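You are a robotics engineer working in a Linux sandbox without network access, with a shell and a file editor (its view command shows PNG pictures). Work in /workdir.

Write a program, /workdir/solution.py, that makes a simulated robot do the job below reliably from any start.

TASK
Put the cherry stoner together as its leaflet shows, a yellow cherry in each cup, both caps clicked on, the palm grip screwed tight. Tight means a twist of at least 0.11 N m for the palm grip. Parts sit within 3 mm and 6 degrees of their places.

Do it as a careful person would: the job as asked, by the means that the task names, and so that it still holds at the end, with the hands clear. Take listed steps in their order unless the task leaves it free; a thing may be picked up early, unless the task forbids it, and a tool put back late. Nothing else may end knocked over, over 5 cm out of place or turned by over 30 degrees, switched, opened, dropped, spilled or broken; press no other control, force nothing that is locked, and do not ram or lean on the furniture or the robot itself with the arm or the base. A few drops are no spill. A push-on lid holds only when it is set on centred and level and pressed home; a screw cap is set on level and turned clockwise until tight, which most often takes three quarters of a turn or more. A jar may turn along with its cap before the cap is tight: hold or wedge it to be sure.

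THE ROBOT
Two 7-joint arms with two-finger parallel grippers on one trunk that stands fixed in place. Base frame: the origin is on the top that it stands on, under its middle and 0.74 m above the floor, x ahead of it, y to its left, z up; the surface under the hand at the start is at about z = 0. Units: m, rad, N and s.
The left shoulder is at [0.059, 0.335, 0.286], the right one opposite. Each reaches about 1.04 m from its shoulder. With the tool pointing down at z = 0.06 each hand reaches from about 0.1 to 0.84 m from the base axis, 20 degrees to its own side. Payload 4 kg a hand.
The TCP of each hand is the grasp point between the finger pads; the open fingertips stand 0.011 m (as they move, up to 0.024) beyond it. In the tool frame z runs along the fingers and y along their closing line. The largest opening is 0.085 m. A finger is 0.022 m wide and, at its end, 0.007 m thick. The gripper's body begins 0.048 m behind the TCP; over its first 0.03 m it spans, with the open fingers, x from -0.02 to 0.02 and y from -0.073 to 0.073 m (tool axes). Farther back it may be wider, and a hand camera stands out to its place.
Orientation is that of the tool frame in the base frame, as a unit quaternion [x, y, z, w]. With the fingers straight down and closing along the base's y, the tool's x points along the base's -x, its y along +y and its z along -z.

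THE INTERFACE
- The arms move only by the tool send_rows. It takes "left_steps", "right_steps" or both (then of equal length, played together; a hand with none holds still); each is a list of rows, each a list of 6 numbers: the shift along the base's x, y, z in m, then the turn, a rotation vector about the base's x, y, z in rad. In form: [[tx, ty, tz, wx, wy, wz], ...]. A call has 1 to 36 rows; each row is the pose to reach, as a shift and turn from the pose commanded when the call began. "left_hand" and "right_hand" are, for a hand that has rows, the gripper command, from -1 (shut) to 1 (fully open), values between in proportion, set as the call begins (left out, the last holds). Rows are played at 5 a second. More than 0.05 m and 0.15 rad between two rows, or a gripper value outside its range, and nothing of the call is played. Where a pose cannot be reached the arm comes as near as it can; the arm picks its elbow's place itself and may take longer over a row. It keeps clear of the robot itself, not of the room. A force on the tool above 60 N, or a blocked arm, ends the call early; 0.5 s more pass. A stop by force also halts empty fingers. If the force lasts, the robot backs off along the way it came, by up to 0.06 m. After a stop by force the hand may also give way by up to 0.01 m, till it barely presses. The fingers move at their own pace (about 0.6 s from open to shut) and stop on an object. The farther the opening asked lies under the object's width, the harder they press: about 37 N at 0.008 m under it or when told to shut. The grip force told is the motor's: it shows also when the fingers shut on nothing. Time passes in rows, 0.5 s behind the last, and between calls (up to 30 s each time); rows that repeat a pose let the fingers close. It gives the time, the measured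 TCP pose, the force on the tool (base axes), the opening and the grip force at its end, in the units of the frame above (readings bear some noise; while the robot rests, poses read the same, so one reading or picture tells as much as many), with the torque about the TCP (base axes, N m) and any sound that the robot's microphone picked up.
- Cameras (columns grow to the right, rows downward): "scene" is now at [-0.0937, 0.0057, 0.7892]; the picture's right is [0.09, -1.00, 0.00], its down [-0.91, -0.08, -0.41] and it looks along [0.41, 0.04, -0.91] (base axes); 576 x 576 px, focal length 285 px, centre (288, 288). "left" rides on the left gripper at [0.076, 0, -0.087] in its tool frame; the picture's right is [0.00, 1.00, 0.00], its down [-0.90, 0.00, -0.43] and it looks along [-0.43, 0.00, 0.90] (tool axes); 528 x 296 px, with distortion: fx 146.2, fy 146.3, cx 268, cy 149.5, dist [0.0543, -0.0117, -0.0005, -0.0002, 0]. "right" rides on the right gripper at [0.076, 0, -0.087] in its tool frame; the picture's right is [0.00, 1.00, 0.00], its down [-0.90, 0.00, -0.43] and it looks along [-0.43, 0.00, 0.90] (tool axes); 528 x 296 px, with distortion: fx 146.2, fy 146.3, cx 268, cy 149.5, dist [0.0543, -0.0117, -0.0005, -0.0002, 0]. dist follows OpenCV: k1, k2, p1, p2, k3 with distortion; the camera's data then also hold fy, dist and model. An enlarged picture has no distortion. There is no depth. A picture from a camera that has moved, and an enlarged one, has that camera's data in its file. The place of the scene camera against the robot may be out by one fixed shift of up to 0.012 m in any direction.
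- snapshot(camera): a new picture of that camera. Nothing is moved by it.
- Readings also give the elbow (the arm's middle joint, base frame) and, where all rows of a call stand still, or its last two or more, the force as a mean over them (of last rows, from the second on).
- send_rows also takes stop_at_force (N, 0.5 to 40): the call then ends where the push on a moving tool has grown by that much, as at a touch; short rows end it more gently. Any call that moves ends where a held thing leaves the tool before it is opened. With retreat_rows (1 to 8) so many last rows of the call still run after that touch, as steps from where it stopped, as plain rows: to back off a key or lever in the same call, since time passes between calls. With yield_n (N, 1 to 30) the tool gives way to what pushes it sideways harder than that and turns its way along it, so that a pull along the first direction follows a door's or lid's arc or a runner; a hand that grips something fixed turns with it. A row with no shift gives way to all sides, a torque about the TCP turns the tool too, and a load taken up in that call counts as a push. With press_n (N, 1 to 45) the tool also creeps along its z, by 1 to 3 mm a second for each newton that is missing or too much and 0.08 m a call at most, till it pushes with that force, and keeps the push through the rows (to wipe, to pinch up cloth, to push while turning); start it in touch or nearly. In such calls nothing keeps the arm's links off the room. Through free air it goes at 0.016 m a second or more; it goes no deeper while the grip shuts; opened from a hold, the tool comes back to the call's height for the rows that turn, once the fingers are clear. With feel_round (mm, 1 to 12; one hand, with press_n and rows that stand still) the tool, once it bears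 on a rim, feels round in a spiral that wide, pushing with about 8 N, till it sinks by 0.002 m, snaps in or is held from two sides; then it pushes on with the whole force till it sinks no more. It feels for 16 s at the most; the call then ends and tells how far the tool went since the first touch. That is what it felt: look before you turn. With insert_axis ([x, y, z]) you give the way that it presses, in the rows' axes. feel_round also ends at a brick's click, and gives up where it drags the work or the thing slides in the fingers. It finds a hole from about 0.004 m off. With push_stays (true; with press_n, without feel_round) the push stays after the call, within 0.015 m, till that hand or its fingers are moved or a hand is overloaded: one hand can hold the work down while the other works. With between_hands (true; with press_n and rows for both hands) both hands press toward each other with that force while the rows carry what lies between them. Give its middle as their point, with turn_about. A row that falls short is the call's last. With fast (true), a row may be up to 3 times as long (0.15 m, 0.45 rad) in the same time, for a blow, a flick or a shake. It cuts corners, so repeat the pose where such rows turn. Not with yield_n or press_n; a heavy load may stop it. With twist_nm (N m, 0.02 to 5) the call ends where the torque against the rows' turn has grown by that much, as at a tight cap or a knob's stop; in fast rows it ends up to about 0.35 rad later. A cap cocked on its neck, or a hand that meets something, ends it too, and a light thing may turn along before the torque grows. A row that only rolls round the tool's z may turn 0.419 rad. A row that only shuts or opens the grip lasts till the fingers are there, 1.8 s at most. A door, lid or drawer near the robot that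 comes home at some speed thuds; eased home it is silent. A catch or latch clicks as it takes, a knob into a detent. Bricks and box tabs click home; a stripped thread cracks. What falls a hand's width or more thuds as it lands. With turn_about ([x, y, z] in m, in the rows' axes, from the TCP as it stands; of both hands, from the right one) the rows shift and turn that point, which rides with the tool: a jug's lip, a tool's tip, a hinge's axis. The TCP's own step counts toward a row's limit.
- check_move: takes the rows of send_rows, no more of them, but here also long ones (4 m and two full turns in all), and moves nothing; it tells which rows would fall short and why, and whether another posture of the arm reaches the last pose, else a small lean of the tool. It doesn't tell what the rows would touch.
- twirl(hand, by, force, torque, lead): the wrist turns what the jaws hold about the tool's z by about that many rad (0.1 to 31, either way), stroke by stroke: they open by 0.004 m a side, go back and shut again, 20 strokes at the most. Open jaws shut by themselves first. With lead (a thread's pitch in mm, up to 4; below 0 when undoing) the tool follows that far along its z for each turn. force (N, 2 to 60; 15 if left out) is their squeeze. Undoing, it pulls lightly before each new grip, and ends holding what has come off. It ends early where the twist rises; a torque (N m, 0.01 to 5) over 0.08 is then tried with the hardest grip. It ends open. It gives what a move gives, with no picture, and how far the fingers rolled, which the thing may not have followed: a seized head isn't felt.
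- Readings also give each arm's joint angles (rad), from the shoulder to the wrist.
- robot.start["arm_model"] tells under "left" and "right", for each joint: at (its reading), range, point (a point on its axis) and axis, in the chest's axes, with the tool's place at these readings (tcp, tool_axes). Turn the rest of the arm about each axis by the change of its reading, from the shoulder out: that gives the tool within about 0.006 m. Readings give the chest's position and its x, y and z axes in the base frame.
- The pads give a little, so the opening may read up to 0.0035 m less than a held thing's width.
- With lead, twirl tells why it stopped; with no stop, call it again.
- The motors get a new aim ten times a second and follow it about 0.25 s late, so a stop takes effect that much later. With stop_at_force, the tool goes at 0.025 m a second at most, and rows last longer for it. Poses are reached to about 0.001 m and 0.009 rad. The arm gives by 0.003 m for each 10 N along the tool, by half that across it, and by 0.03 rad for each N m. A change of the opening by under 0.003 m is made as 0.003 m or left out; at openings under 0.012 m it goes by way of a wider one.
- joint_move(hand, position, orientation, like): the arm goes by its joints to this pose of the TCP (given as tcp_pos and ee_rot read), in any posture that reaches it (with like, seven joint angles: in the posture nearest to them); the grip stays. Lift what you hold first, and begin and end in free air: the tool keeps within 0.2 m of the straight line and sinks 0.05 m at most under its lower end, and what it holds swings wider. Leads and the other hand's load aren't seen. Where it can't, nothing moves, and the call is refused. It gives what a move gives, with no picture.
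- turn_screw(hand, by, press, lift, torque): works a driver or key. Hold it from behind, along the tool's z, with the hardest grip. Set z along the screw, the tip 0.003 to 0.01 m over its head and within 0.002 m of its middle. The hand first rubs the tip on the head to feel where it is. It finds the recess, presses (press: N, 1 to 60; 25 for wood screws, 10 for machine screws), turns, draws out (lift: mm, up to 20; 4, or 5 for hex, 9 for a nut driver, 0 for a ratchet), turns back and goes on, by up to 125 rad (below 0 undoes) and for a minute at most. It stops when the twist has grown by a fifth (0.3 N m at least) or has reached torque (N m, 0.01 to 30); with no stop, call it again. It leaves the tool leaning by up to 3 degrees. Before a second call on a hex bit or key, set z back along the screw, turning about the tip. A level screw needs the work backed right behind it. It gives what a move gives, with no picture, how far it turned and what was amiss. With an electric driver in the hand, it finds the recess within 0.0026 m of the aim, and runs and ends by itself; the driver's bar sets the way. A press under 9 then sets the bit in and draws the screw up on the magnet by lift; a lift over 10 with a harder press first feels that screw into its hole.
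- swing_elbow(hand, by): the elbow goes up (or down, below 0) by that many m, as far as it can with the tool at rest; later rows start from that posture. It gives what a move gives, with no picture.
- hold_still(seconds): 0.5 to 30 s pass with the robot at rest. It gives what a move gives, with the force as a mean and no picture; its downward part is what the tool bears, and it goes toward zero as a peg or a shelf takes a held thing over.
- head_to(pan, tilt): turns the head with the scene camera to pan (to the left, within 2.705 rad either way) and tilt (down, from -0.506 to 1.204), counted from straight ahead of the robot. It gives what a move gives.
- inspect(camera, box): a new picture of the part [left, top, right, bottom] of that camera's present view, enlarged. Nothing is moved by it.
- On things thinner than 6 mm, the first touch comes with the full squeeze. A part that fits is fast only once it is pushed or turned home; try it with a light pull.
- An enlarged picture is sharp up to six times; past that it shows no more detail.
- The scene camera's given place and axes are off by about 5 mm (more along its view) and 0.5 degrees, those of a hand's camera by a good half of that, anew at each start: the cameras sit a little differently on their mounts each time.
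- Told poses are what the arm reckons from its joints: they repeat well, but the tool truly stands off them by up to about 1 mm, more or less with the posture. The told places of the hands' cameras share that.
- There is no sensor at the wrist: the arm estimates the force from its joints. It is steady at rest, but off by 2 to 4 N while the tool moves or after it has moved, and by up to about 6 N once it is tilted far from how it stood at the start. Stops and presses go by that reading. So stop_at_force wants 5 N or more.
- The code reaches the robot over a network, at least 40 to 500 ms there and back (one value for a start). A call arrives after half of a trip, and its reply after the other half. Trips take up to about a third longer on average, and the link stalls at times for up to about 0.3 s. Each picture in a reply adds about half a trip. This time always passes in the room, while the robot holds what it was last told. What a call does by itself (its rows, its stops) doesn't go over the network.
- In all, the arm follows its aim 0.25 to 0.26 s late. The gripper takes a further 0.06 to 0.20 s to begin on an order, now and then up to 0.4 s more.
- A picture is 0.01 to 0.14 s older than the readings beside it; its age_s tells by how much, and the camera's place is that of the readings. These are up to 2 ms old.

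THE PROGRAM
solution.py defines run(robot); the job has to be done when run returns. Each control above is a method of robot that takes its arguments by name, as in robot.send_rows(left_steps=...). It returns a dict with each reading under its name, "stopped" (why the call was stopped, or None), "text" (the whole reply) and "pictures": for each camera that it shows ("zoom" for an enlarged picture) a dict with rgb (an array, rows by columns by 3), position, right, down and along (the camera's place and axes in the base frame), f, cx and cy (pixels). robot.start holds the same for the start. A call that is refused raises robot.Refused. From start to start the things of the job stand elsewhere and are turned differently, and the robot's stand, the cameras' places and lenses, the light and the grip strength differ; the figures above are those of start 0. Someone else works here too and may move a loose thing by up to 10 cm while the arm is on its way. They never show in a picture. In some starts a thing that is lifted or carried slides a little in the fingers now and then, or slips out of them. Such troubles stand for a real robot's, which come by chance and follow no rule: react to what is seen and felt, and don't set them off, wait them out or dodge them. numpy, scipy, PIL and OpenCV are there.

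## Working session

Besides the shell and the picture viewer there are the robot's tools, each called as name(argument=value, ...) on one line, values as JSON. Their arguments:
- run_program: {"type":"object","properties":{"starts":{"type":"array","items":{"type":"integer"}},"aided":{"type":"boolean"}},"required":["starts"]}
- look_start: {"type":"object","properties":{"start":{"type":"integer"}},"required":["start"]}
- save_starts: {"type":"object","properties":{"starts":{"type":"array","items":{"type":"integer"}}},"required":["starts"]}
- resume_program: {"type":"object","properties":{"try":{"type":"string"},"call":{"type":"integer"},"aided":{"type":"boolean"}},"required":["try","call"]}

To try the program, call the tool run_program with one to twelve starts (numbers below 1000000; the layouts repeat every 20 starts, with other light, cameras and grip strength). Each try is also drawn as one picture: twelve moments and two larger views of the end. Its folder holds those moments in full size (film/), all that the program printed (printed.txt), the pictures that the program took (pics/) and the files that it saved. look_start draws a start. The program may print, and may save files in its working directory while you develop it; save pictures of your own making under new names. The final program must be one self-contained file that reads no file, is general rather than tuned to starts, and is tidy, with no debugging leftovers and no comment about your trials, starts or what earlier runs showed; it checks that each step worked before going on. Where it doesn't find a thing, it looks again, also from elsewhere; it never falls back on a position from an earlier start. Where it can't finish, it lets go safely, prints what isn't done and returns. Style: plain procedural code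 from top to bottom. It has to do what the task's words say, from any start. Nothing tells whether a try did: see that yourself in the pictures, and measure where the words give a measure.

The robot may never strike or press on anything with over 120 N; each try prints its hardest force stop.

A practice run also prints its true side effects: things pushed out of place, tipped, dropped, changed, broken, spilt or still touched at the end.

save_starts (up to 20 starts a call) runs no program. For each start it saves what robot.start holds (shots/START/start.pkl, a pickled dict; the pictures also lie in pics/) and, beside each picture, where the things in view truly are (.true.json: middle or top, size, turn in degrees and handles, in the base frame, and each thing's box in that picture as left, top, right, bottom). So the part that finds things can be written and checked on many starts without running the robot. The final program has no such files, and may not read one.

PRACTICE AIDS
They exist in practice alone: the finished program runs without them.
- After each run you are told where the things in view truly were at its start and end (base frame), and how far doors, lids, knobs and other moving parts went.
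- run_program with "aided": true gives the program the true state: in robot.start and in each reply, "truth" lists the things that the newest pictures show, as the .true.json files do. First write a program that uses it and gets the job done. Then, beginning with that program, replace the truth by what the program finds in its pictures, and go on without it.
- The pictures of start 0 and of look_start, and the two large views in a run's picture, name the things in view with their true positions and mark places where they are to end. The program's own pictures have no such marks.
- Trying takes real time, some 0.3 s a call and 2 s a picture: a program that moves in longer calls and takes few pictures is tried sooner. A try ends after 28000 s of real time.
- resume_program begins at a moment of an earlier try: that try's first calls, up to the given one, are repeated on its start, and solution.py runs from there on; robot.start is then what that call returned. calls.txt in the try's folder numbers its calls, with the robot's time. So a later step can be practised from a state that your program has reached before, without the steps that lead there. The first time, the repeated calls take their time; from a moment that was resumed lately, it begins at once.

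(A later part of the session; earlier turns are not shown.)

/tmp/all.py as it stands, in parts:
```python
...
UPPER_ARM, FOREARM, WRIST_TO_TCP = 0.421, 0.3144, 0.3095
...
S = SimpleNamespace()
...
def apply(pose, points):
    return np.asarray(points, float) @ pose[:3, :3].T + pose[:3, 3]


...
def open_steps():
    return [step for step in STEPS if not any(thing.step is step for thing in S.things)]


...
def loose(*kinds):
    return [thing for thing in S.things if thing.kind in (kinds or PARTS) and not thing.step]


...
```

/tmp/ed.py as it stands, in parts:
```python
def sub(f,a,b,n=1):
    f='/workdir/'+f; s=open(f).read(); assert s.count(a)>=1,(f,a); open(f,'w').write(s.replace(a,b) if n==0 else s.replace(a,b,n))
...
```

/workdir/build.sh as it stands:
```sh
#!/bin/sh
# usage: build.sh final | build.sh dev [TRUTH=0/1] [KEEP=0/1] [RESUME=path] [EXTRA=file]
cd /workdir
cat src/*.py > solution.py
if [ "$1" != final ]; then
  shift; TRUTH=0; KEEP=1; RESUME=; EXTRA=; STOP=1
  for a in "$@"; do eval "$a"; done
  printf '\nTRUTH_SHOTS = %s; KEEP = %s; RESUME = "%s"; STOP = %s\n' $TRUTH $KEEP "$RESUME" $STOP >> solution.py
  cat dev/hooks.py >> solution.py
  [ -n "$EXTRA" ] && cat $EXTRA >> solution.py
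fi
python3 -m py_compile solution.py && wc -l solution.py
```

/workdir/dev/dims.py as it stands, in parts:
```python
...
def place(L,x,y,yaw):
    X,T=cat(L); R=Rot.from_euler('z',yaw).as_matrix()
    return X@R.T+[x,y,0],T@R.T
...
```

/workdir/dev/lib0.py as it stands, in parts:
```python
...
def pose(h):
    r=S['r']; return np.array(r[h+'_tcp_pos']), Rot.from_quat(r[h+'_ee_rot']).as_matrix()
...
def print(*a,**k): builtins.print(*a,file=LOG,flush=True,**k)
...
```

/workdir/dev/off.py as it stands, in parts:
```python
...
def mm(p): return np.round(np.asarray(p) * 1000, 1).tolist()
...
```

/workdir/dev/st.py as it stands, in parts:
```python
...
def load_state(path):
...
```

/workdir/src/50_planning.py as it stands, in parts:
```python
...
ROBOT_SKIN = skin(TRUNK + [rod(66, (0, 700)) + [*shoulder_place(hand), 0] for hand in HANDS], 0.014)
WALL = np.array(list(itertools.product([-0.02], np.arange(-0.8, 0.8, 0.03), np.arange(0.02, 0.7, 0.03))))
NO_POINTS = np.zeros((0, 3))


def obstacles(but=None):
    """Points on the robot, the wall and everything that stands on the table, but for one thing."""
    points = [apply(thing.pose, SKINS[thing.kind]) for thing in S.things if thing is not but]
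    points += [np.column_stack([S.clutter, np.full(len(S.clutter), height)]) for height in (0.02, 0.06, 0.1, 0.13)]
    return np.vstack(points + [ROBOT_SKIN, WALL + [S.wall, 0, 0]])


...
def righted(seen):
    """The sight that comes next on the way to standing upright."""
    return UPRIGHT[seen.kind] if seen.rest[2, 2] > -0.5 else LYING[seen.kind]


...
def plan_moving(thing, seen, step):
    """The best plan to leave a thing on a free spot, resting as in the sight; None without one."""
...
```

```bash
cd /workdir && cat dev/hooks.py dev/off.py dev/st.py dev/res.py dev/lg.sh dev/v.py dev/fv.py; ls dev; ls runs | tail -30
```

```text
# ================================================================ dev hooks
import builtins, pickle, time, traceback, functools, os
np.set_printoptions(precision=4, suppress=True, linewidth=200)
LOG = open('log.txt', 'w')
D = SimpleNamespace(n=0, pics=0, last=None, aided=False)
def log(*a):
    builtins.print('[%d %.0f]' % (D.n, S.reading.get('clock', 0)), *a, file=LOG, flush=True)
def mm(p): return np.round(np.asarray(p) * 1000, 1).tolist()
def six(M): return mm(M[:3, 3]) + np.round(np.degrees(Rotation.from_matrix(M[:3, :3]).as_rotvec()), 1).tolist()
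def swivel(hand):
    m = np.array([1, SIDE[hand], 1]); T = tool(hand)
    span = (T[:3, 3] - WRIST_TO_TCP * T[:3, 2]) * m - SHOULDER; a = unit(span); o = unit(np.cross(UP, a))
    e = np.array(S.reading[hand + '_elbow']) * m - SHOULDER
    return np.arctan2(e @ o, e @ np.cross(a, o))
def print(*a):
    log('PRINT', *a); builtins.print(*a)
NAMES = {'stone tray': 'tray', 'cup plate': 'plate', 'yellow cherry': 'cherry', 'return spring': 'spring', 'punch bar': 'bar', 'post cap': 'cap', 'palm grip': 'palm grip', 'stoner base': 'base'}
def truth(kind, pose, cams=('scene',)):
    if not (D.aided and TRUTH_SHOTS): return ''
    c = apply(pose, boxes_round([np.vstack(SOLIDS[kind])])[0][0])
    for cam in cams:
        L = [t for t in _command('snapshot', camera=cam).get('truth', []) if NAMES.get(t['name']) == kind]; D.n += 1
        if L:
            t = min(L, key=lambda t: np.linalg.norm(c - t['centre']))
            if np.linalg.norm(c - t['centre']) < 0.05:
                return 'TRUE-belief %s tilt %s dyaw %.1f' % (mm(np.array(t['centre']) - c), t['tilt'], (t['yaw'] - np.degrees(yaw_of(pose)) + 90) % 180 - 90)
    return 'no truth'
_command = command
def command(name, **k):
    r = _command(name, **k); D.n += 1
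    if name == 'inspect': D.pics += 1
    elif name == 'send_rows':
        for h in HANDS:
            if h + '_steps' in k:
                extra = {q: v for q, v in k.items() if not q.endswith('_steps') and not q.startswith(OTHER[h])}
                odd = {q: v for q, v in r.items() if not q.startswith(('left_', 'right_', 'chest', 'head', 'left joints', 'right joints')) and q not in ('text', 'truth', 'pictures', 'clock') and v}
                odd.pop('stops so far', 0); odd = {q[:40]: (v[:12] + '..' + v[v.find(':'):][:32] if q == 'stopped' else str(v)[:80]) for q, v in odd.items()}
                log('   rows', h, len(k[h + '_steps']), ' '.join('%s=%s' % (q.replace('stop_at_force', 'stop').replace(h + '_', ''), round(v, 2) if isinstance(v, float) else v) for q, v in extra.items()), '->', mm(tool(h)[:3, 3]), 'gap %.1f' % (1000 * opening(h)), 'F', np.round(r[h + '_contact_force'], 1).tolist(), ('sw %.2f' % swivel(h)) if not -0.1 < swivel(h) < 0.7 else '', odd or '')
    elif name != 'snapshot':
        log('   ', name, {q: v for q, v in k.items() if not q.endswith('_steps')}, {q: v for q, v in r.items() if not q.startswith(('left_', 'right_', 'chest', 'head', 'left joints', 'right joints')) and q not in ('text', 'truth', 'pictures', 'clock') and v})
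    return r
_fit = fit
def fit(seen, pose, pictures, *a, **k):
    out = _fit(seen, pose, pictures, *a, **k)
    if D.last and D.last[5] is pictures and D.last[1] is pose and D.last[3] >= out[1]: return out
    D.last = (seen.kind, pose, out[0], out[1], len(pictures), pictures, seen); return out
def fit_text():
    kind, a, b, match, n, pictures, seen = D.last; c = SOLIDS[kind][0].mean(0)
    if KEEP:
        pickle.dump(dict(kind=kind, seen=[k for k, x in enumerate(SIGHTS) if x.kind == kind and abs(x.rest[2, 2] - seen.rest[2, 2]) < 0.01][0], before=a, after=b, match=match, mount=S.mount, tools={h: tool(h) for h in HANDS},
                         pictures=[dict(camera=p.camera, rgb=cv2.imencode('.png', p.rgb)[1], told=p.told, f=p.f, centre=p.centre, clear=np.packbits(p.clear), wood=p.wood) for p in pictures]), open('fit%04d.pkl' % D.n, 'wb'))
    return '%s match %.2f moved %s turned %s (%d pics to #%d)' % (kind, match, mm(apply(b, c) - apply(a, c)), np.round(np.degrees(rotation_between(a, b)), 1).tolist(), n, D.pics)
def wrap(name, before=None, after=None):
    inner = globals().get(name)
    if inner is None: return
    def outer(*a, **k):
        if before: before(*a, **k)
        t = time.process_time()
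        try:
            out = inner(*a, **k)
        except Setback as e:
            if after and D.last and name in FITTERS: log(' ', name, 'FAILED', fit_text())
            raise
        D.dt = time.process_time() - t
        if after: after(out, *a, **k)
        return out
    globals()[name] = outer
FITTERS = ('confirm', 'look_at_load', 'in_place', 'grip')
def clear_last(*a, **k): D.last = None
wrap('confirm', clear_last, lambda out, thing, *a, **k: log('  confirm', fit_text()))
wrap('in_place', clear_last, lambda out, thing, *a, **k: log('  in_place', out, fit_text()))
wrap('look_at_load', clear_last, lambda out, hand, *a, **k: log('  load', 'SLID' if out else '', fit_text() if D.last else 'cherry match', truth(S.load[hand].thing.kind, S.load[hand].thing.pose, (hand, 'scene'))))
wrap('grip', clear_last, lambda out, plan: D.last and log('  grip', fit_text()))
wrap('calibrate', None, lambda out, *a: log('calibrate', out, '%.1fs' % D.dt))
wrap('align_readings', None, lambda out, hand, *a: log('offset', hand, mm(S.reading_offset[hand])))
wrap('take_stock', None, lambda out, *a: log('stock missing', [k for k in PARTS if shortfall(k)], 'mounted', sum(bool(t.step) for t in S.things), '%.1fs' % D.dt, 'clutter', len(S.clutter), 'wall %.3f' % S.wall, [(t.kind, [int(v) for v in mm(t.pose[:3, 3])], round(float(getattr(t, 'merit', 0)), 2)) for t in S.things if not t.step]))
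wrap('take', lambda p: log(' plan', p.thing.kind, p.hand, 'cost %.2f' % p.cost, p.way.style, 'gap', mm(p.way.gap), 'from', mm(p.thing.pose[:3, 3]), 'to', mm(p.place[:3, 3])))
wrap('take_over', lambda p: log(' HANDOVER', p.hand, 'cost %.2f' % p.cost, p.way.style))
wrap('examine', lambda t: log(' EXAMINE', t.kind, six(t.pose)), lambda o, t: log('   examined', six(t.pose), truth(t.kind, t.pose, HANDS + ('scene',))))
wrap('fasten', lambda t: (save_state(), log('FASTEN', t.kind)))
wrap('feel', lambda h, g: log('  feel to', mm(g[:3, 3])))
if 0: wrap('best_plan', None, lambda p, things, *a, **k: log(' plan', things[0].kind, '%.1fs' % D.dt, p and (p.hand, 'cost %.2f' % p.cost, p.way.style, 'gap', mm(p.way.gap), 'from', mm(p.thing.pose[:3, 3]), 'to', mm(p.target[:3, 3]))))
def save_state(*a):
    st = {k: v for k, v in vars(S).items() if k not in ('robot', 'reading', 'lens')}
    st['lens'] = {c: {q: (np.zeros(np.shape(v), np.uint8) if q == 'rgb' else v) for q, v in L.items()} for c, L in S.lens.items()}
    st['lens'] = {c: dict(L, rgb=np.broadcast_to(0, L['rgb'].shape).shape) for c, L in st['lens'].items()}
    pickle.dump((st, STEPS, SIGHTS), open('state%04d.pkl' % D.n, 'wb'))
wrap('work_on', lambda step: (save_state(), log('WORK', step.kind, mm(step.seat[:3, 3]))))
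class Stop(BaseException): pass
def _stop(*a, **k):
    D.setbacks = getattr(D, 'setbacks', 0) + 1
    if D.setbacks >= STOP: raise Stop()
wrap('free_hands', _stop)
_run = run
def run(robot):
    D.aided = 'truth' in robot.start
    global begin, survey
    if RESUME:
        st, steps, sights = pickle.load(open(RESUME, 'rb')); D.n = int(RESUME[-8:-4])
        for L in st['lens'].values(): L['rgb'] = np.zeros(L['rgb'], np.uint8)
        ident = lambda L, x: [k for k, y in enumerate(L) if y is x][0]
        for t in st['things']:
            t.moves = 0
            if t.step: t.step = STEPS[ident(steps, t.step)]
            if hasattr(t, 'seen'): t.seen = [x for x in SIGHTS if x.kind == t.kind and np.abs(x.rest - t.seen.rest).max() < 0.01][0]
        real_survey = survey
        def begin(robot):
            S.sounds = ''; S.blocked = NO_POINTS; S.wall = 0.75; S.reading_offset = dict.fromkeys(HANDS, np.zeros((2, 3))); vars(S).update(st); S.robot, S.reading = robot, robot.start
            if globals().get('RESURVEY'): D.n = RESURVEY; S.last_kind = open_steps()[0].kind; S.busy_hand = None; [forget_aim(h) for h in HANDS]
        def survey(*a, **k):
            global survey
            survey = real_survey
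            if globals().get('RESURVEY'): survey()
    try:
        (globals().get('experiment') or _run)(robot)
    except Stop: log('STOP')
    except Exception:
        log(traceback.format_exc()); builtins.print('CRASH', traceback.format_exc()[-600:])
    if D.aided or 1:
        try: log('FINAL', [(NAMES[t['name']], t['centre'], t['tilt']) for t in _command('snapshot', camera='scene').get('truth', []) if t['name'] in NAMES])
        except Exception: pass
    log('END cpu %.0f' % time.process_time(), 'pics', D.pics)
import glob,re,pickle,json,sys,time,os
os.chdir('/workdir')
exec(compile(''.join(open(f).read() for f in sorted(glob.glob('src/*.py'))),'all.py','exec'))
open('/tmp/all.py','w').write(''.join(open(f).read() for f in sorted(glob.glob('src/*.py'))))
np.set_printoptions(precision=4, suppress=True, linewidth=200)
TRUTH={int(k):v for k,v in json.load(open('dev/truth.json')).items()}
SURVEYS={int(re.search(r'start(\d+)',f).group(1)):f for f in glob.glob('runs/01[01]_start*/survey.pkl')}
def load(s): return pickle.load(open(SURVEYS[s],'rb'))
def mm(p): return np.round(np.asarray(p) * 1000, 1).tolist()
from PIL import Image, ImageDraw
def sheet(items,out='/tmp/a.png',cols=3,scale=1.0):
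    ims=[]
    for n,a in items:
        a=np.asarray(a)
        if a.dtype!=np.uint8: a=np.clip(a*255,0,255).astype(np.uint8)
        i=Image.fromarray(a).convert('RGB'); i=i.resize((int(i.width*scale),int(i.height*scale)),Image.LANCZOS)
        ImageDraw.Draw(i).text((3,3),str(n),fill=(255,0,255)); ims.append(i)
    w=max(i.width for i in ims); h=max(i.height for i in ims)
    M=Image.new('RGB',(w*cols,h*((len(ims)+cols-1)//cols)))
    for k,i in enumerate(ims): M.paste(i,((k%cols)*w,(k//cols)*h))
    M.save(out)
def elbow_for(hand,pose,sw=0.2):
    m=np.array([1,SIDE[hand],1]); span=(pose[:3,3]-WRIST_TO_TCP*pose[:3,2])*m-SHOULDER; L=np.linalg.norm(span); a=span/L
    o=unit(np.cross(UP,a)); h=np.cos(sw)*np.cross(a,o)+np.sin(sw)*o; c=(UPPER_ARM**2+L*L-FOREARM**2)/(2*UPPER_ARM*L)
    return (SHOULDER+UPPER_ARM*(c*a+np.sqrt(1-c*c)*h))*m
def survey(s,cal=True):
    d=load(s); S.mount={c:np.eye(4) for c in ('scene','left','right')}; S.wood={c:np.array([4.9,.27,.55]) for c in S.mount}
    if cal: S.mount=pickle.load(open(f'/workdir/dev/mounts/mount{s}.pkl','rb'))
    for v in d['views']:
        for p in v:
            pieces=list(TRUNK)
            for h,(T,g) in p.grippers.items():
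                e=elbow_for(h,T); pieces+=[limb(SHOULDER*[1,SIDE[h],1],e,0.075),limb(e,apply(T,[0,0,-WRIST_TO_TCP]),0.06)]+[apply(T,b) for b in gripper_blocks(g)]
            develop(p,pieces)
    return d['views']
def six(M): return np.r_[M[:3,3],Rotation.from_matrix(M[:3,:3]).as_rotvec()]*1000
def wire(p,pieces,col=(0,255,0),scale=1,img=None):
    im=cv2.resize(p.rgb,None,fx=scale,fy=scale,interpolation=cv2.INTER_CUBIC) if img is None else img
    for q in pieces:
        if apply(inverse(camera_pose(p)),q)[:,2].min()<0.005: continue
        uv=(project(p,q)+0.5)*scale-0.5
        cv2.polylines(im,[cv2.convexHull((uv*16).round().astype(np.int32))],True,col,1,cv2.LINE_AA,4)
    return im
def cropat(p,im,pts,scale,m=10):
    uv=project(p,pts)*scale; lo=np.maximum(uv.min(0).astype(int)-m,0); hi=np.minimum(uv.max(0).astype(int)+m,im.shape[1::-1])
    return im[lo[1]:hi[1],lo[0]:hi[0]] if (hi-lo).min()>30 and np.prod(hi-lo)>0.6*np.prod(np.ptp(uv,axis=0)) else None
def tpose(t): return flat_pose(*t['centre'][:2],t['centre'][2]-t['size'][2]/2,np.radians(t['yaw']))
# load a saved state offline: exec after off.py
def load_state(path):
    st, steps, sights = pickle.load(open(path,'rb'))
    ident = lambda L, x: [k for k, y in enumerate(L) if y is x][0]
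    for t in st['things']:
        t.moves=0
        if t.step: t.step = STEPS[ident(steps, t.step)]
        if hasattr(t, 'seen'): t.seen = [x for x in SIGHTS if x.kind == t.kind and np.abs(x.rest - t.seen.rest).max() < 0.01][0]
    S.blocked=NO_POINTS; S.wall=0.75; vars(S).update(st); S.reading_offset=dict.fromkeys(HANDS,np.zeros((2,3)))
    S.reading={}
    for h in HANDS:
        S.reading.update({h+'_tcp_pos':home(h)[:3,3],h+'_ee_rot':Rotation.from_matrix(home(h)[:3,:3]).as_quat(),h+'_joint angles':postures(h,home(h)),h+'_finger_gap':0.085})
# result summary: python3 dev/res.py RUNPREFIX
import re,sys,glob,ast,numpy as np
Z={'tray':[.029],'plate':[.049],'cherry':[.062,.063],'spring':[.082],'bar':[.107],'cap':[.133],'palm grip':[.139]}
for f in sorted(glob.glob('/workdir/runs/'+sys.argv[1]+'*/log.txt')):
    L=open(f).read().split('\n'); fin=[l for l in L if 'FINAL' in l]
    bad=[]
    if fin:
        T=ast.literal_eval(fin[0][fin[0].index('FINAL')+6:])
        bad=[(k,np.round(np.array(c)*1000).astype(int).tolist(),t) for k,c,t in T if k in Z and (min(abs(c[2]-z) for z in Z[k])>0.0009 or (t>4 and k!='cherry' and not (k=='spring' and t>176)))]
    sb=[re.sub(r'\[(\d+) \d+\] PRINT (Setback: )?(the )?',r'\1:',l) for l in L if 'PRINT' in l]
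    print(f.split('/')[-2],'BAD %s'%bad if bad else 'ok',sb,'CRASH' if any('Traceback' in l for l in L) else '')
#!/bin/sh
# dev/lg.sh RUN from to
awk -v a=$2 -v b=$3 '{n=substr($1,2)+0} n>=a && n<=b' /workdir/runs/$1*/log.txt | sed "s/'stopped': 'stopped in r..: //; s/, 'stopped in row.*//; s/the force on the tool changed/FORCE/; s/   */ /g; s/3.141592653589793/pi/; s/-0\.0\b/0/g" | cut -c1-${4:-170}
import sys
__name__='x'
exec(open('/workdir/dev/fv.py').read())
items=[]
for a in sys.argv[1:]:
    r,n=a.split(':'); d=loadfit('%s/fit%04d.pkl'%(glob.glob('runs/'+r+'*')[0],int(n)))
    items+=[('%s %s %.2f'%(a,d['kind'],d['match']),cv2.resize(im,(528,int(528*im.shape[0]/im.shape[1]))) if im.shape[0]<im.shape[1] else cv2.resize(im,(296,296))) for im in draw(d)]
sheet(items,cols=3)
# view fit records: python3 dev/fv.py run n [n...]
exec(open('/workdir/dev/off.py').read())
def loadfit(path):
    d=pickle.load(open(path,'rb')); S.mount=d['mount']; pics=[]
    for q in d['pictures']:
        rgb=cv2.imdecode(q['rgb'],cv2.IMREAD_COLOR)
        p=SimpleNamespace(camera=q['camera'],rgb=rgb,told=q['told'],f=q['f'],centre=q['centre'],wood=q['wood'],look=None)
        p.clear=np.unpackbits(q['clear'])[:rgb.shape[0]*rgb.shape[1]].reshape(rgb.shape[:2])>0
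        red, green, blue = cv2.split(np.log(cv2.GaussianBlur(p.rgb.astype(np.float32), (0, 0), 0.8) + 12))
        p.tints=(np.dstack([green, red - green, green - blue])-p.wood).astype(np.float32); pics.append(p)
    d['pictures']=pics; return d
def draw(d,scale=1):
    out=[]; seen=SIGHTS[d['seen']]
    for p in d['pictures']:
        im=p.rgb.copy(); im[~p.clear]=im[~p.clear]*0.6+np.array([0,0,60])
        im=cv2.resize(im,None,fx=scale,fy=scale,interpolation=cv2.INTER_CUBIC)
        wire(p,[apply(d['after'],f) for f in seen.faces+seen.holes],(0,255,0),scale,im); out.append(im)
    return out
if __name__=='__main__':
    run=glob.glob('runs/'+sys.argv[1]+'*')[0]; items=[]
    for n in sys.argv[2:]:
        d=loadfit('%s/fit%04d.pkl'%(run,int(n)))
        items+=[('%s %s %.2f'%(n,d['kind'],d['match']),cv2.resize(im,(528,int(528*im.shape[0]/im.shape[1]))) if im.shape[0]<im.shape[1] else cv2.resize(im,(296,296))) for im in draw(d)]
    sheet(items,cols=3)
aft.py
aim.py
bs.py
cal.py
cal0.py
cal1.py
crops.py
det.py
detaft.py
detall.sh
detsm.py
dims.py
drop.py
dropflow.py
droplong.py
dump.py
e1.py
e2.py
e3.py
e4.py
e5.py
e6.py
e7.py
e8.py
fv.py
hold.py
hooks.py
ins.py
ld.py
lg.sh
lib0.py
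m0.npy
m1.npy
mounts
off.py
plan.py
planaft.py
planall.sh
recls.py
res.py
sb.sh
shim.py
show.py
spr.py
st.py
stat.py
truth.json
truth.py
until.py
v.py
x1.py
x2.py
033_start90
033_start91
033_start92
033_start93
033_start94
033_start95
033_start97
034_start101
034_start102
034_start103
034_start104
034_start105
034_start106
034_start107
034_start108
034_start113
034_start114
035_start109
035_start110
035_start111
035_start112
035_start115
035_start116
035_start117
035_start120
035_start121
035_start124
035_start158
035_start159
036_start158
```

```bash
cd /workdir && python3 dev/v.py 035_start121:318 035_start121:322 035_start117:441 035_start117:439 && sh dev/lg.sh 035_start121 300 360 200; echo ------; sh dev/lg.sh 035_start110 395 425 220; ls runs/035_start110 | head -20; ls runs/035_start110/film
```

```text
[301 461] rows left 9 hand=1.0 -> [420.0, 228.9, 310.1] gap 85.3 F [0.5, 0.6, 0.2] 
[301 461] rows right 9 hand=1.0 -> [420.1, -171.0, 309.9] gap 84.8 F [-0.9, -1.3, 0.3] 
[310 463] rows left 2 hand=1.0 -> [419.8, 228.9, 320.1] gap 85.3 F [-0.5, 1.3, -1.1] 
[310 463] rows right 2 hand=1.0 -> [420.0, -171.1, 319.9] gap 84.8 F [-0.1, -0.4, 0.5] 
[311 467] rows left 17 hand=1.0 -> [445.6, 600.6, 330.3] gap 85.3 F [0.8, -0.1, -2.1] 
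[311 467] rows right 17 hand=1.0 -> [445.4, -601.0, 330.0] gap 84.8 F [-0.1, -0.7, 0.5] 
[311 467] confirm base match 0.87 moved [-0.2, -0.3, 0.4] turned [0.0, 0, 0.1] (40 pics to #175)
[311 467] in_place True cherry match 0.89 moved [0.2, 0.9, 1.3] turned [0, 0.0, 0.0] (40 pics to #175)
[311 467] in_place True cherry match 0.86 moved [-0.1, 0.3, 1.4] turned [0.0, 0, 0.0] (40 pics to #175)
[311 467] in_place True cherry match 0.87 moved [0.3, 0.7, 0.6] turned [0, 0, 0] (40 pics to #175)
[311 467] in_place True cherry match 0.90 moved [0.0, 1.1, 1.1] turned [0, 0, 0] (40 pics to #175)
[311 467] in_place True cherry match 0.92 moved [-0.4, 1.4, 0.9] turned [0, 0, 0.0] (40 pics to #175)
[311 467] in_place True cherry match 0.86 moved [-0.2, 0.7, 1.6] turned [0, 0, 0.0] (40 pics to #175)
[311 467] in_place True spring match 0.79 moved [-0.4, 1.1, -0.3] turned [0.0, 0.0, 0] (40 pics to #175)
[311 467] stock missing [] mounted 9 21.7s clutter 98 wall 0.696 [('base', [307, 27, 0], 1.73), ('leaflet', [486, -8, 0], 1.11), ('bar', [415, 10, 9], 1.82), ('cherry holder', [267, 288, 0], 1.42), ('
[311 467] WORK spring [116.0, 0.0, 54.0]
[311 467] plan spring left cost 3.60 (15, -24, pi) gap 32.0 from [190.9, -46.3, 7.0] to [322.3, 159.1, 104.7]
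[312 496] rows left 29 hand=-0.25 -> [185.5, -68.5, 114.8] gap 31.7 F [1.0, 0.0, -2.6] 
[313 497] rows left 1 stop=8.0 -> [185.5, -69.2, 92.5] gap 31.7 F [1.3, 0.6, -1.2] 
[314 497] confirm spring match 0.72 moved [-0.4, 1.3, 0.2] turned [0.0, 0, 0.0] (1 pics to #176)
[315 501] rows left 3 stop=8.0 -> [191.7, -39.4, 27.8] gap 31.7 F [2.2, -0.1, -1.7] 
[316 501] confirm spring match 0.80 moved [0.3, 0.6, -0.1] turned [0.0, 0, -0.9] (1 pics to #177)
[317 502] rows left 1 hand=-1.0 -> [191.8, -39.5, 28.4] gap 14.0 F [3.0, 0.1, -1.9] 
[318 502] grip spring match 0.65 moved [-0.3, -0.4, -0.2] turned [0, 0.0, 0] (1 pics to #178)
[319 506] rows left 2 stop=15 -> [188.0, -58.0, 94.9] gap 14.0 F [1.1, -0.5, -1.2] 
[320 510] rows left 17 -> [322.6, 159.5, 210.7] gap 14.0 F [-0.7, 2.0, -1.2] sw 1.15 
[322 510] look_at_load FAILED spring match 0.14 moved [0.5, 0.4, -0.5] turned [0.0, 0, 0.0] (2 pics to #180)
[322 510] PRINT Setback: the spring cannot be made out in the fingers.
[323 516] rows left 28 -> [407.5, 255.0, 174.8] gap 14.0 F [0.8, -0.5, 0.2] 
[324 520] rows left 2 stop=8.0 -> [407.2, 255.3, 97.9] gap 14.0 F [-0.4, 1.1, 0.4] 
[325 522] rows left 2 stop=8.0 -> [407.8, 255.5, 73.6] gap 14.0 F [0.1, 2.4, 0.0] {FORCE '
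[326 524] rows left 1 stop=8.0 -> [407.1, 255.8, 98.0] gap 14.0 F [-0.1, 0.3, -0.7] 
[327 530] rows left 26 -> [194.4, -5.2, 204.8] gap 14.0 F [2.1, 0.4, -1.0] 
[328 535] rows left 3 stop=8.0 -> [194.6, -5.2, 97.5] gap 14.0 F [1.2, 0.1, -1.6] 
[329 537] rows left 2 stop=8.0 -> [195.0, -6.5, 70.1] gap 14.0 F [0.5, 0.7, -0.9] {FORCE '
[330 538] rows left 1 stop=8.0 -> [193.6, -4.9, 98.9] gap 14.0 F [0.8, 0.5, -1.2] 
[331 543] rows left 17 -> [429.2, 315.9, 190.1] gap 14.0 F [0.4, 1.3, -1.7] 
[332 547] rows left 2 stop=8.0 -> [429.2, 314.7, 97.7] gap 14.0 F [1.6, 0.6, -0.9] 
[333 549] rows left 2 stop=8.0 -> [430.6, 314.8, 65.4] gap 14.0 F [0.1, 1.5, -0.7] {FORCE '
[334 551] rows left 1 stop=8.0 -> [428.6, 314.7, 98.0] gap 14.0 F [0.5, 1.1, -1.2] 
[335 555] rows left 2 stop=8.0 -> [427.1, 314.3, 30.7] gap 14.0 F [1.8, -0.1, -0.1] {FORCE '
[336 556] rows left 1 hand=-0.46 -> [428.1, 314.1, 30.6] gap 23.1 F [2.1, 0.3, -0.7] 
[337 559] rows left 2 stop=8.0 -> [455.4, 306.3, 95.2] gap 23.1 F [0.8, 0.3, -0.8] 
[338 562] rows left 12 hand=1.0 -> [445.3, 600.9, 329.9] gap 84.8 F [0.3, 0.0, -1.0] 
[339 563] rows left 2 hand=1.0 -> [445.3, 600.2, 329.4] gap 84.8 F [0.1, 0.5, -0.7] 
[339 563] rows right 2 hand=1.0 -> [445.5, -600.7, 330.3] gap 84.8 F [0.0, -0.3, 0.6] 
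[340 564] rows left 2 hand=1.0 -> [445.3, 600.2, 329.3] gap 84.8 F [0.0, 0.4, -0.7] 
[340 564] rows right 2 hand=1.0 -> [445.5, -600.7, 330.2] gap 84.8 F [0.0, -0.3, 0.5] 
[349 570] rows left 16 hand=1.0 -> [460.2, 388.4, 310.3] gap 84.8 F [1.1, 2.0, -0.3] sw 0.73 
[349 570] rows right 16 hand=1.0 -> [460.9, -331.5, 310.0] gap 84.8 F [0.2, -1.5, 0.3] 
[358 574] rows left 13 hand=1.0 -> [420.4, 279.3, 239.8] gap 84.8 F [0.3, 0.3, -0.9] 
[358 574] rows right 13 hand=1.0 -> [420.6, -221.4, 240.3] gap 84.8 F [0.0, -1.4, 1.3] 
------
[395 610] rows right 15 hand=1.0 -> [536.7, -63.6, 198.5] gap 84.8 F [-1.1, -0.8, -0.5] 
[397 614] rows right 15 hand=1.0 -> [555.4, -157.4, 199.1] gap 84.8 F [-0.8, 1.2, -1.0] 
[398 614] examined [486.2, -115.2, 9.0, 20.2, 88.3, -20.2] 
[398 614] WORK cap [116.0, 0.0, 123.0]
[398 614] plan cap right cost 3.17 (4.5, -24, pi) gap 36.0 from [486.2, -115.2, 9.0] to [557.0, -140.2, 21.8]
[399 619] rows right 8 hand=-0.15 -> [531.8, -136.6, 99.9] gap 36.0 F [-2.0, 1.9, -0.2] 
[400 620] rows right 1 stop=8.0 -> [531.9, -136.4, 92.6] gap 36.0 F [-1.5, 2.5, 2.8] 
[401 620] confirm cap match 0.82 moved [0.3, 0.0, -0.2] turned [0, 0, 0.3] (1 pics to #220)
[402 624] rows right 3 stop=8.0 -> [506.1, -124.9, 27.8] gap 36.0 F [-1.8, 2.4, 2.0] 
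[403 624] confirm cap match 0.69 moved [0.7, -0.5, -0.3] turned [0.0, 0.0, 0.3] (1 pics to #221)
[404 625] rows right 1 hand=-1.0 -> [506.3, -125.1, 27.9] gap 17.3 F [-1.6, 2.0, 1.6] 
[405 625] grip cap match 0.64 moved [0, -0.2, 0.0] turned [0.0, 0.0, 0.0] (1 pics to #222)
[406 628] rows right 2 stop=15 -> [523.1, -132.4, 94.8] gap 17.3 F [-1.3, 1.4, -0.5] 
[407 634] rows right 23 -> [557.1, -140.2, 115.1] gap 17.3 F [-2.8, 1.6, 0.4] sw 0.88 
[408 636] rows right 1 stop=8.0 -> [557.5, -140.0, 91.7] gap 17.3 F [-1.7, -0.3, -0.7] sw 0.89 
[409 639] rows right 2 stop=8.0 -> [553.9, -142.0, 83.2] gap 17.3 F [-3.1, 1.3, -0.1] sw 0.89 {the arm was blocked (forearm o', 'hardest press of base, trunk or arm so f': '69 N'
[410 640] rows right 1 stop=8.0 -> [557.3, -140.3, 92.2] gap 17.3 F [-3.0, 0.6, -1.0] sw 0.89 {'hardest press of base, trunk or arm so f': '69 N'}
[410 640] PRINT Setback: there is no room for the cap.
[411 646] rows right 26 -> [510.0, -83.7, 114.3] gap 17.3 F [-1.8, 1.1, 0.6] {'hardest press of base, trunk or arm so f': '69 N'}
[412 647] rows right 1 stop=8.0 -> [510.1, -83.9, 97.3] gap 17.3 F [-1.4, 2.4, 0.9] {'hardest press of base, trunk or arm so f': '69 N'}
[413 650] rows right 2 stop=8.0 -> [509.9, -83.8, 36.6] gap 17.3 F [-2.0, 1.7, -0.2] {'hardest press of base, trunk or arm so f': '69 N'}
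[413 650] feel to [510.1, -83.8, 27.8]
[414 652] rows right 6 stop=6.0 -> [510.7, -83.6, 27.9] gap 17.3 F [-0.4, 0.8, 0.5] {'hardest press of base, trunk or arm so f': '69 N'}
[415 653] rows right 1 hand=-0.36 -> [510.7, -83.6, 27.9] gap 27.2 F [-0.5, 1.0, 0.6] {'hardest press of base, trunk or arm so f': '69 N'}
[416 656] rows right 2 stop=8.0 -> [524.5, -108.4, 92.2] gap 27.2 F [-2.8, 0.8, -1.3] {'hardest press of base, trunk or arm so f': '69 N'}
[417 659] rows right 2 stop=8.0 -> [534.5, -126.0, 138.3] gap 27.2 F [-2.5, 0.8, -1.2] {'hardest press of base, trunk or arm so f': '69 N'}
[418 664] rows right 20 hand=1.0 -> [444.3, -600.2, 329.6] gap 84.8 F [-1.2, 1.1, 0.3] {'hardest press of base, trunk or arm so f': '69 N'}
[419 665] rows left 2 hand=1.0 -> [444.9, 600.0, 329.9] gap 85.3 F [-1.3, -1.9, -1.0] {'hardest press of base, trunk or arm so f': '69 N'}
[419 665] rows right 2 hand=1.0 -> [444.5, -599.7, 329.5] gap 84.8 F [-1.3, 1.2, 0.2] {'hardest press of base, trunk or arm so f': '69 N'}
[420 666] rows left 2 hand=1.0 -> [444.9, 600.0, 329.9] gap 85.3 F [-1.3, -1.9, -1.0] {'hardest press of base, trunk or arm so f': '69 N'}
[420 666] rows right 2 hand=1.0 -> [444.5, -599.8, 329.5] gap 84.8 F [-1.5, 1.2, 0.1] {'hardest press of base, trunk or arm so f': '69 N'}
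calls.txt
film
film.png
fit0051.pkl
fit0055.pkl
fit0058.pkl
fit0064.pkl
fit0065.pkl
fit0069.pkl
fit0075.pkl
fit0079.pkl
fit0081.pkl
fit0083.pkl
fit0092.pkl
fit0095.pkl
fit0099.pkl
fit0102.pkl
fit0108.pkl
fit0109.pkl
fit0113.pkl
00_0s.png
01_32s.png
02_97s.png
03_133s.png
04_171s.png
05_219s.png
06_312s.png
07_388s.png
08_480s.png
09_597s.png
10_878s.png
11_955s.png
```

View /tmp/a.png

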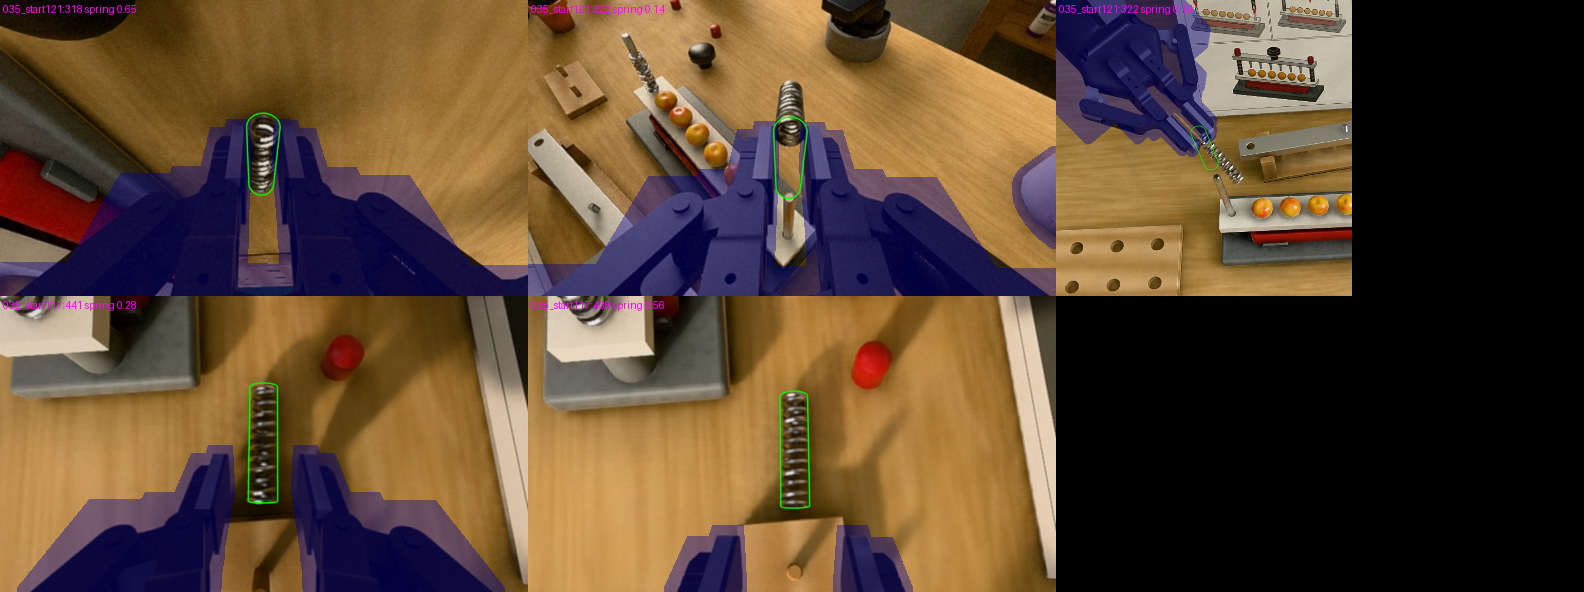

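View /workdir/runs/035_start110/film.png

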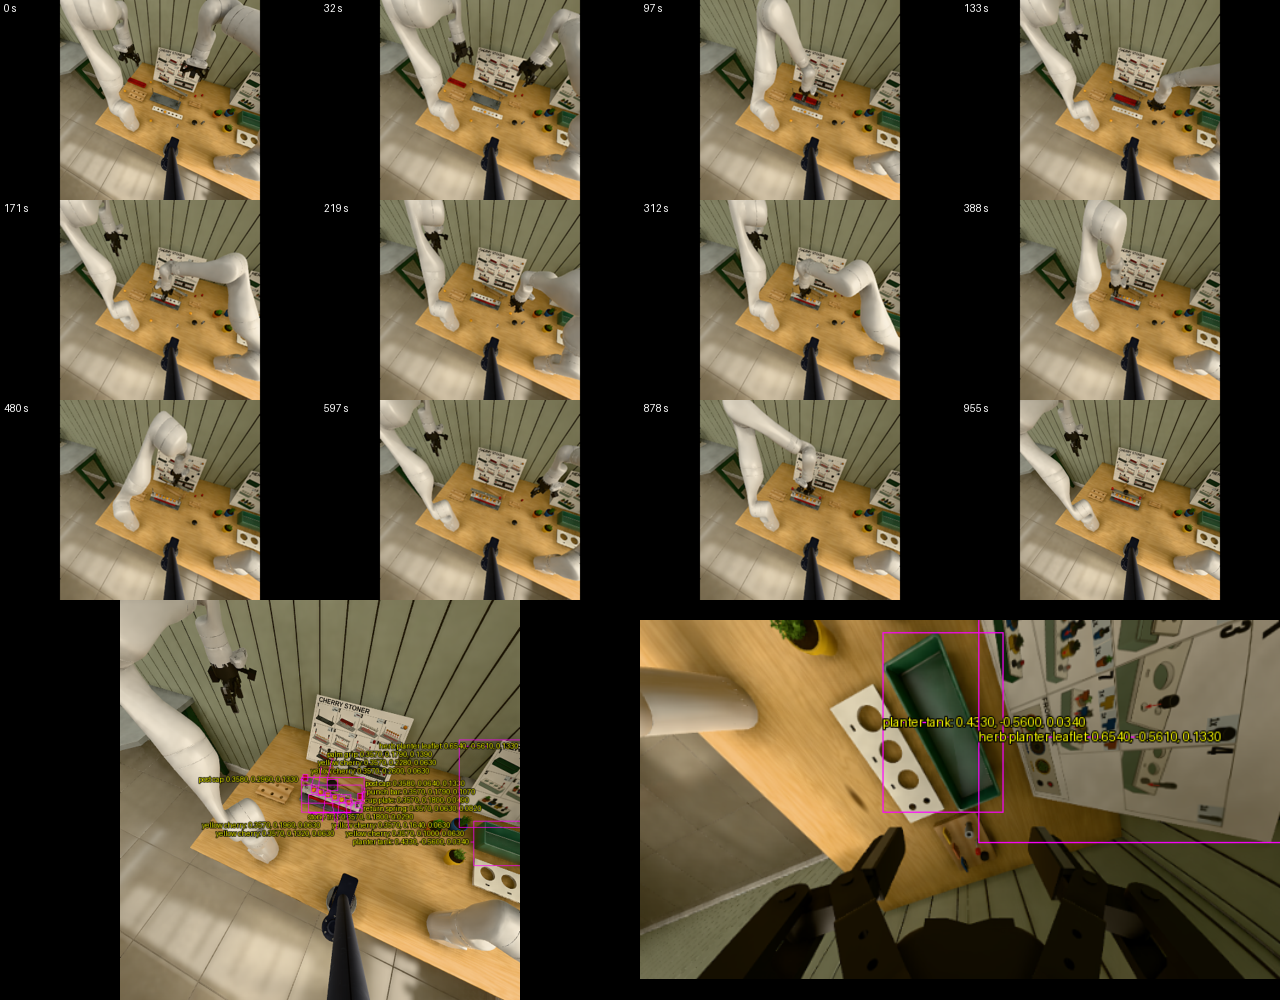

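```bash
cd /workdir && cp -r src /tmp/src_036 && cat > /tmp/e.py <<'EOF'
exec(open('/tmp/ed.py').read())
sub('src/50_planning.py', '''WALL = np.array(list(itertools.product([-0.02], np.arange(-0.8, 0.8, 0.03), np.arange(0.02, 0.7, 0.03))))
NO_POINTS = np.zeros((0, 3))
''', '''NO_POINTS = np.zeros((0, 3))

# The wall, and the room along it beyond the patch that is looked over, where tall things may stand.
WALL = np.array([(x, y, z) for x, y, z in np.mgrid[-0.2:0:0.03, -0.9:0.91:0.03, 0.02:0.7:0.03].reshape(3, -1).T
                 if x > -0.03 or abs(y) > 0.5 and z < 0.28])
''')
sub('src/50_planning.py', 'WALL + [S.wall, 0, 0]', 'WALL + [S.wall, S.base.pose[1, 3], 0]')
EOF
cat /tmp/ed.py; python3 /tmp/e.py && cat > /tmp/t.py <<'EOF'
exec(open('/workdir/dev/off.py').read()); exec(open('/workdir/dev/st.py').read())
print(WALL.shape, np.unique(WALL[:,0]), np.unique(WALL[:,2])[:10])
load_state('runs/035_start110/state0398.pkl')
print(S.wall)
cap=[c for c in loose('cap') if not c.seen.upright][0]
step=open_steps()[0]
for W in (WALL[WALL[:,0]>-0.03], WALL):
    WALL=W
    t=time.time(); p=plan_moving(cap,righted(cap.seen),step)
    print(p.hand,p.cost,p.way.style,mm(p.place[:3,3]),'wrist',mm(apply(p.place,[0,0,-WRIST_TO_TCP])),time.time()-t)
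EOF
python3 /tmp/t.py
```

```text
def sub(f,a,b,n=1):
    f='/workdir/'+f; s=open(f).read(); assert s.count(a)>=1,(f,a); open(f,'w').write(s.replace(a,b) if n==0 else s.replace(a,b,n))
def between(f,a,b,new):
    f='/workdir/'+f; s=open(f).read(); i=s.index(a); j=s.index(b,i) if b else len(s); open(f,'w').write(s[:i]+new+s[j:])
(2915, 3) [-0.2  -0.17 -0.14 -0.11 -0.08 -0.05 -0.02] [0.02 0.05 0.08 0.11 0.14 0.17 0.2  0.23 0.26 0.29]
0.744
right 3.1694995012905074 (4.5, -24, 3.141592653589793) [557.0, -140.2, 21.8] wrist [630.2, -413.4, 147.6] 1.97788667678833
right 5.387575440156009 (4.5, -24, 3.141592653589793) [266.6, -30.6, 21.8] wrist [539.7, -103.8, 147.6] 2.3568837642669678
```

```bash
cd /workdir && ./build.sh dev TRUTH=0 STOP=12
```

```text
1982 solution.py
```

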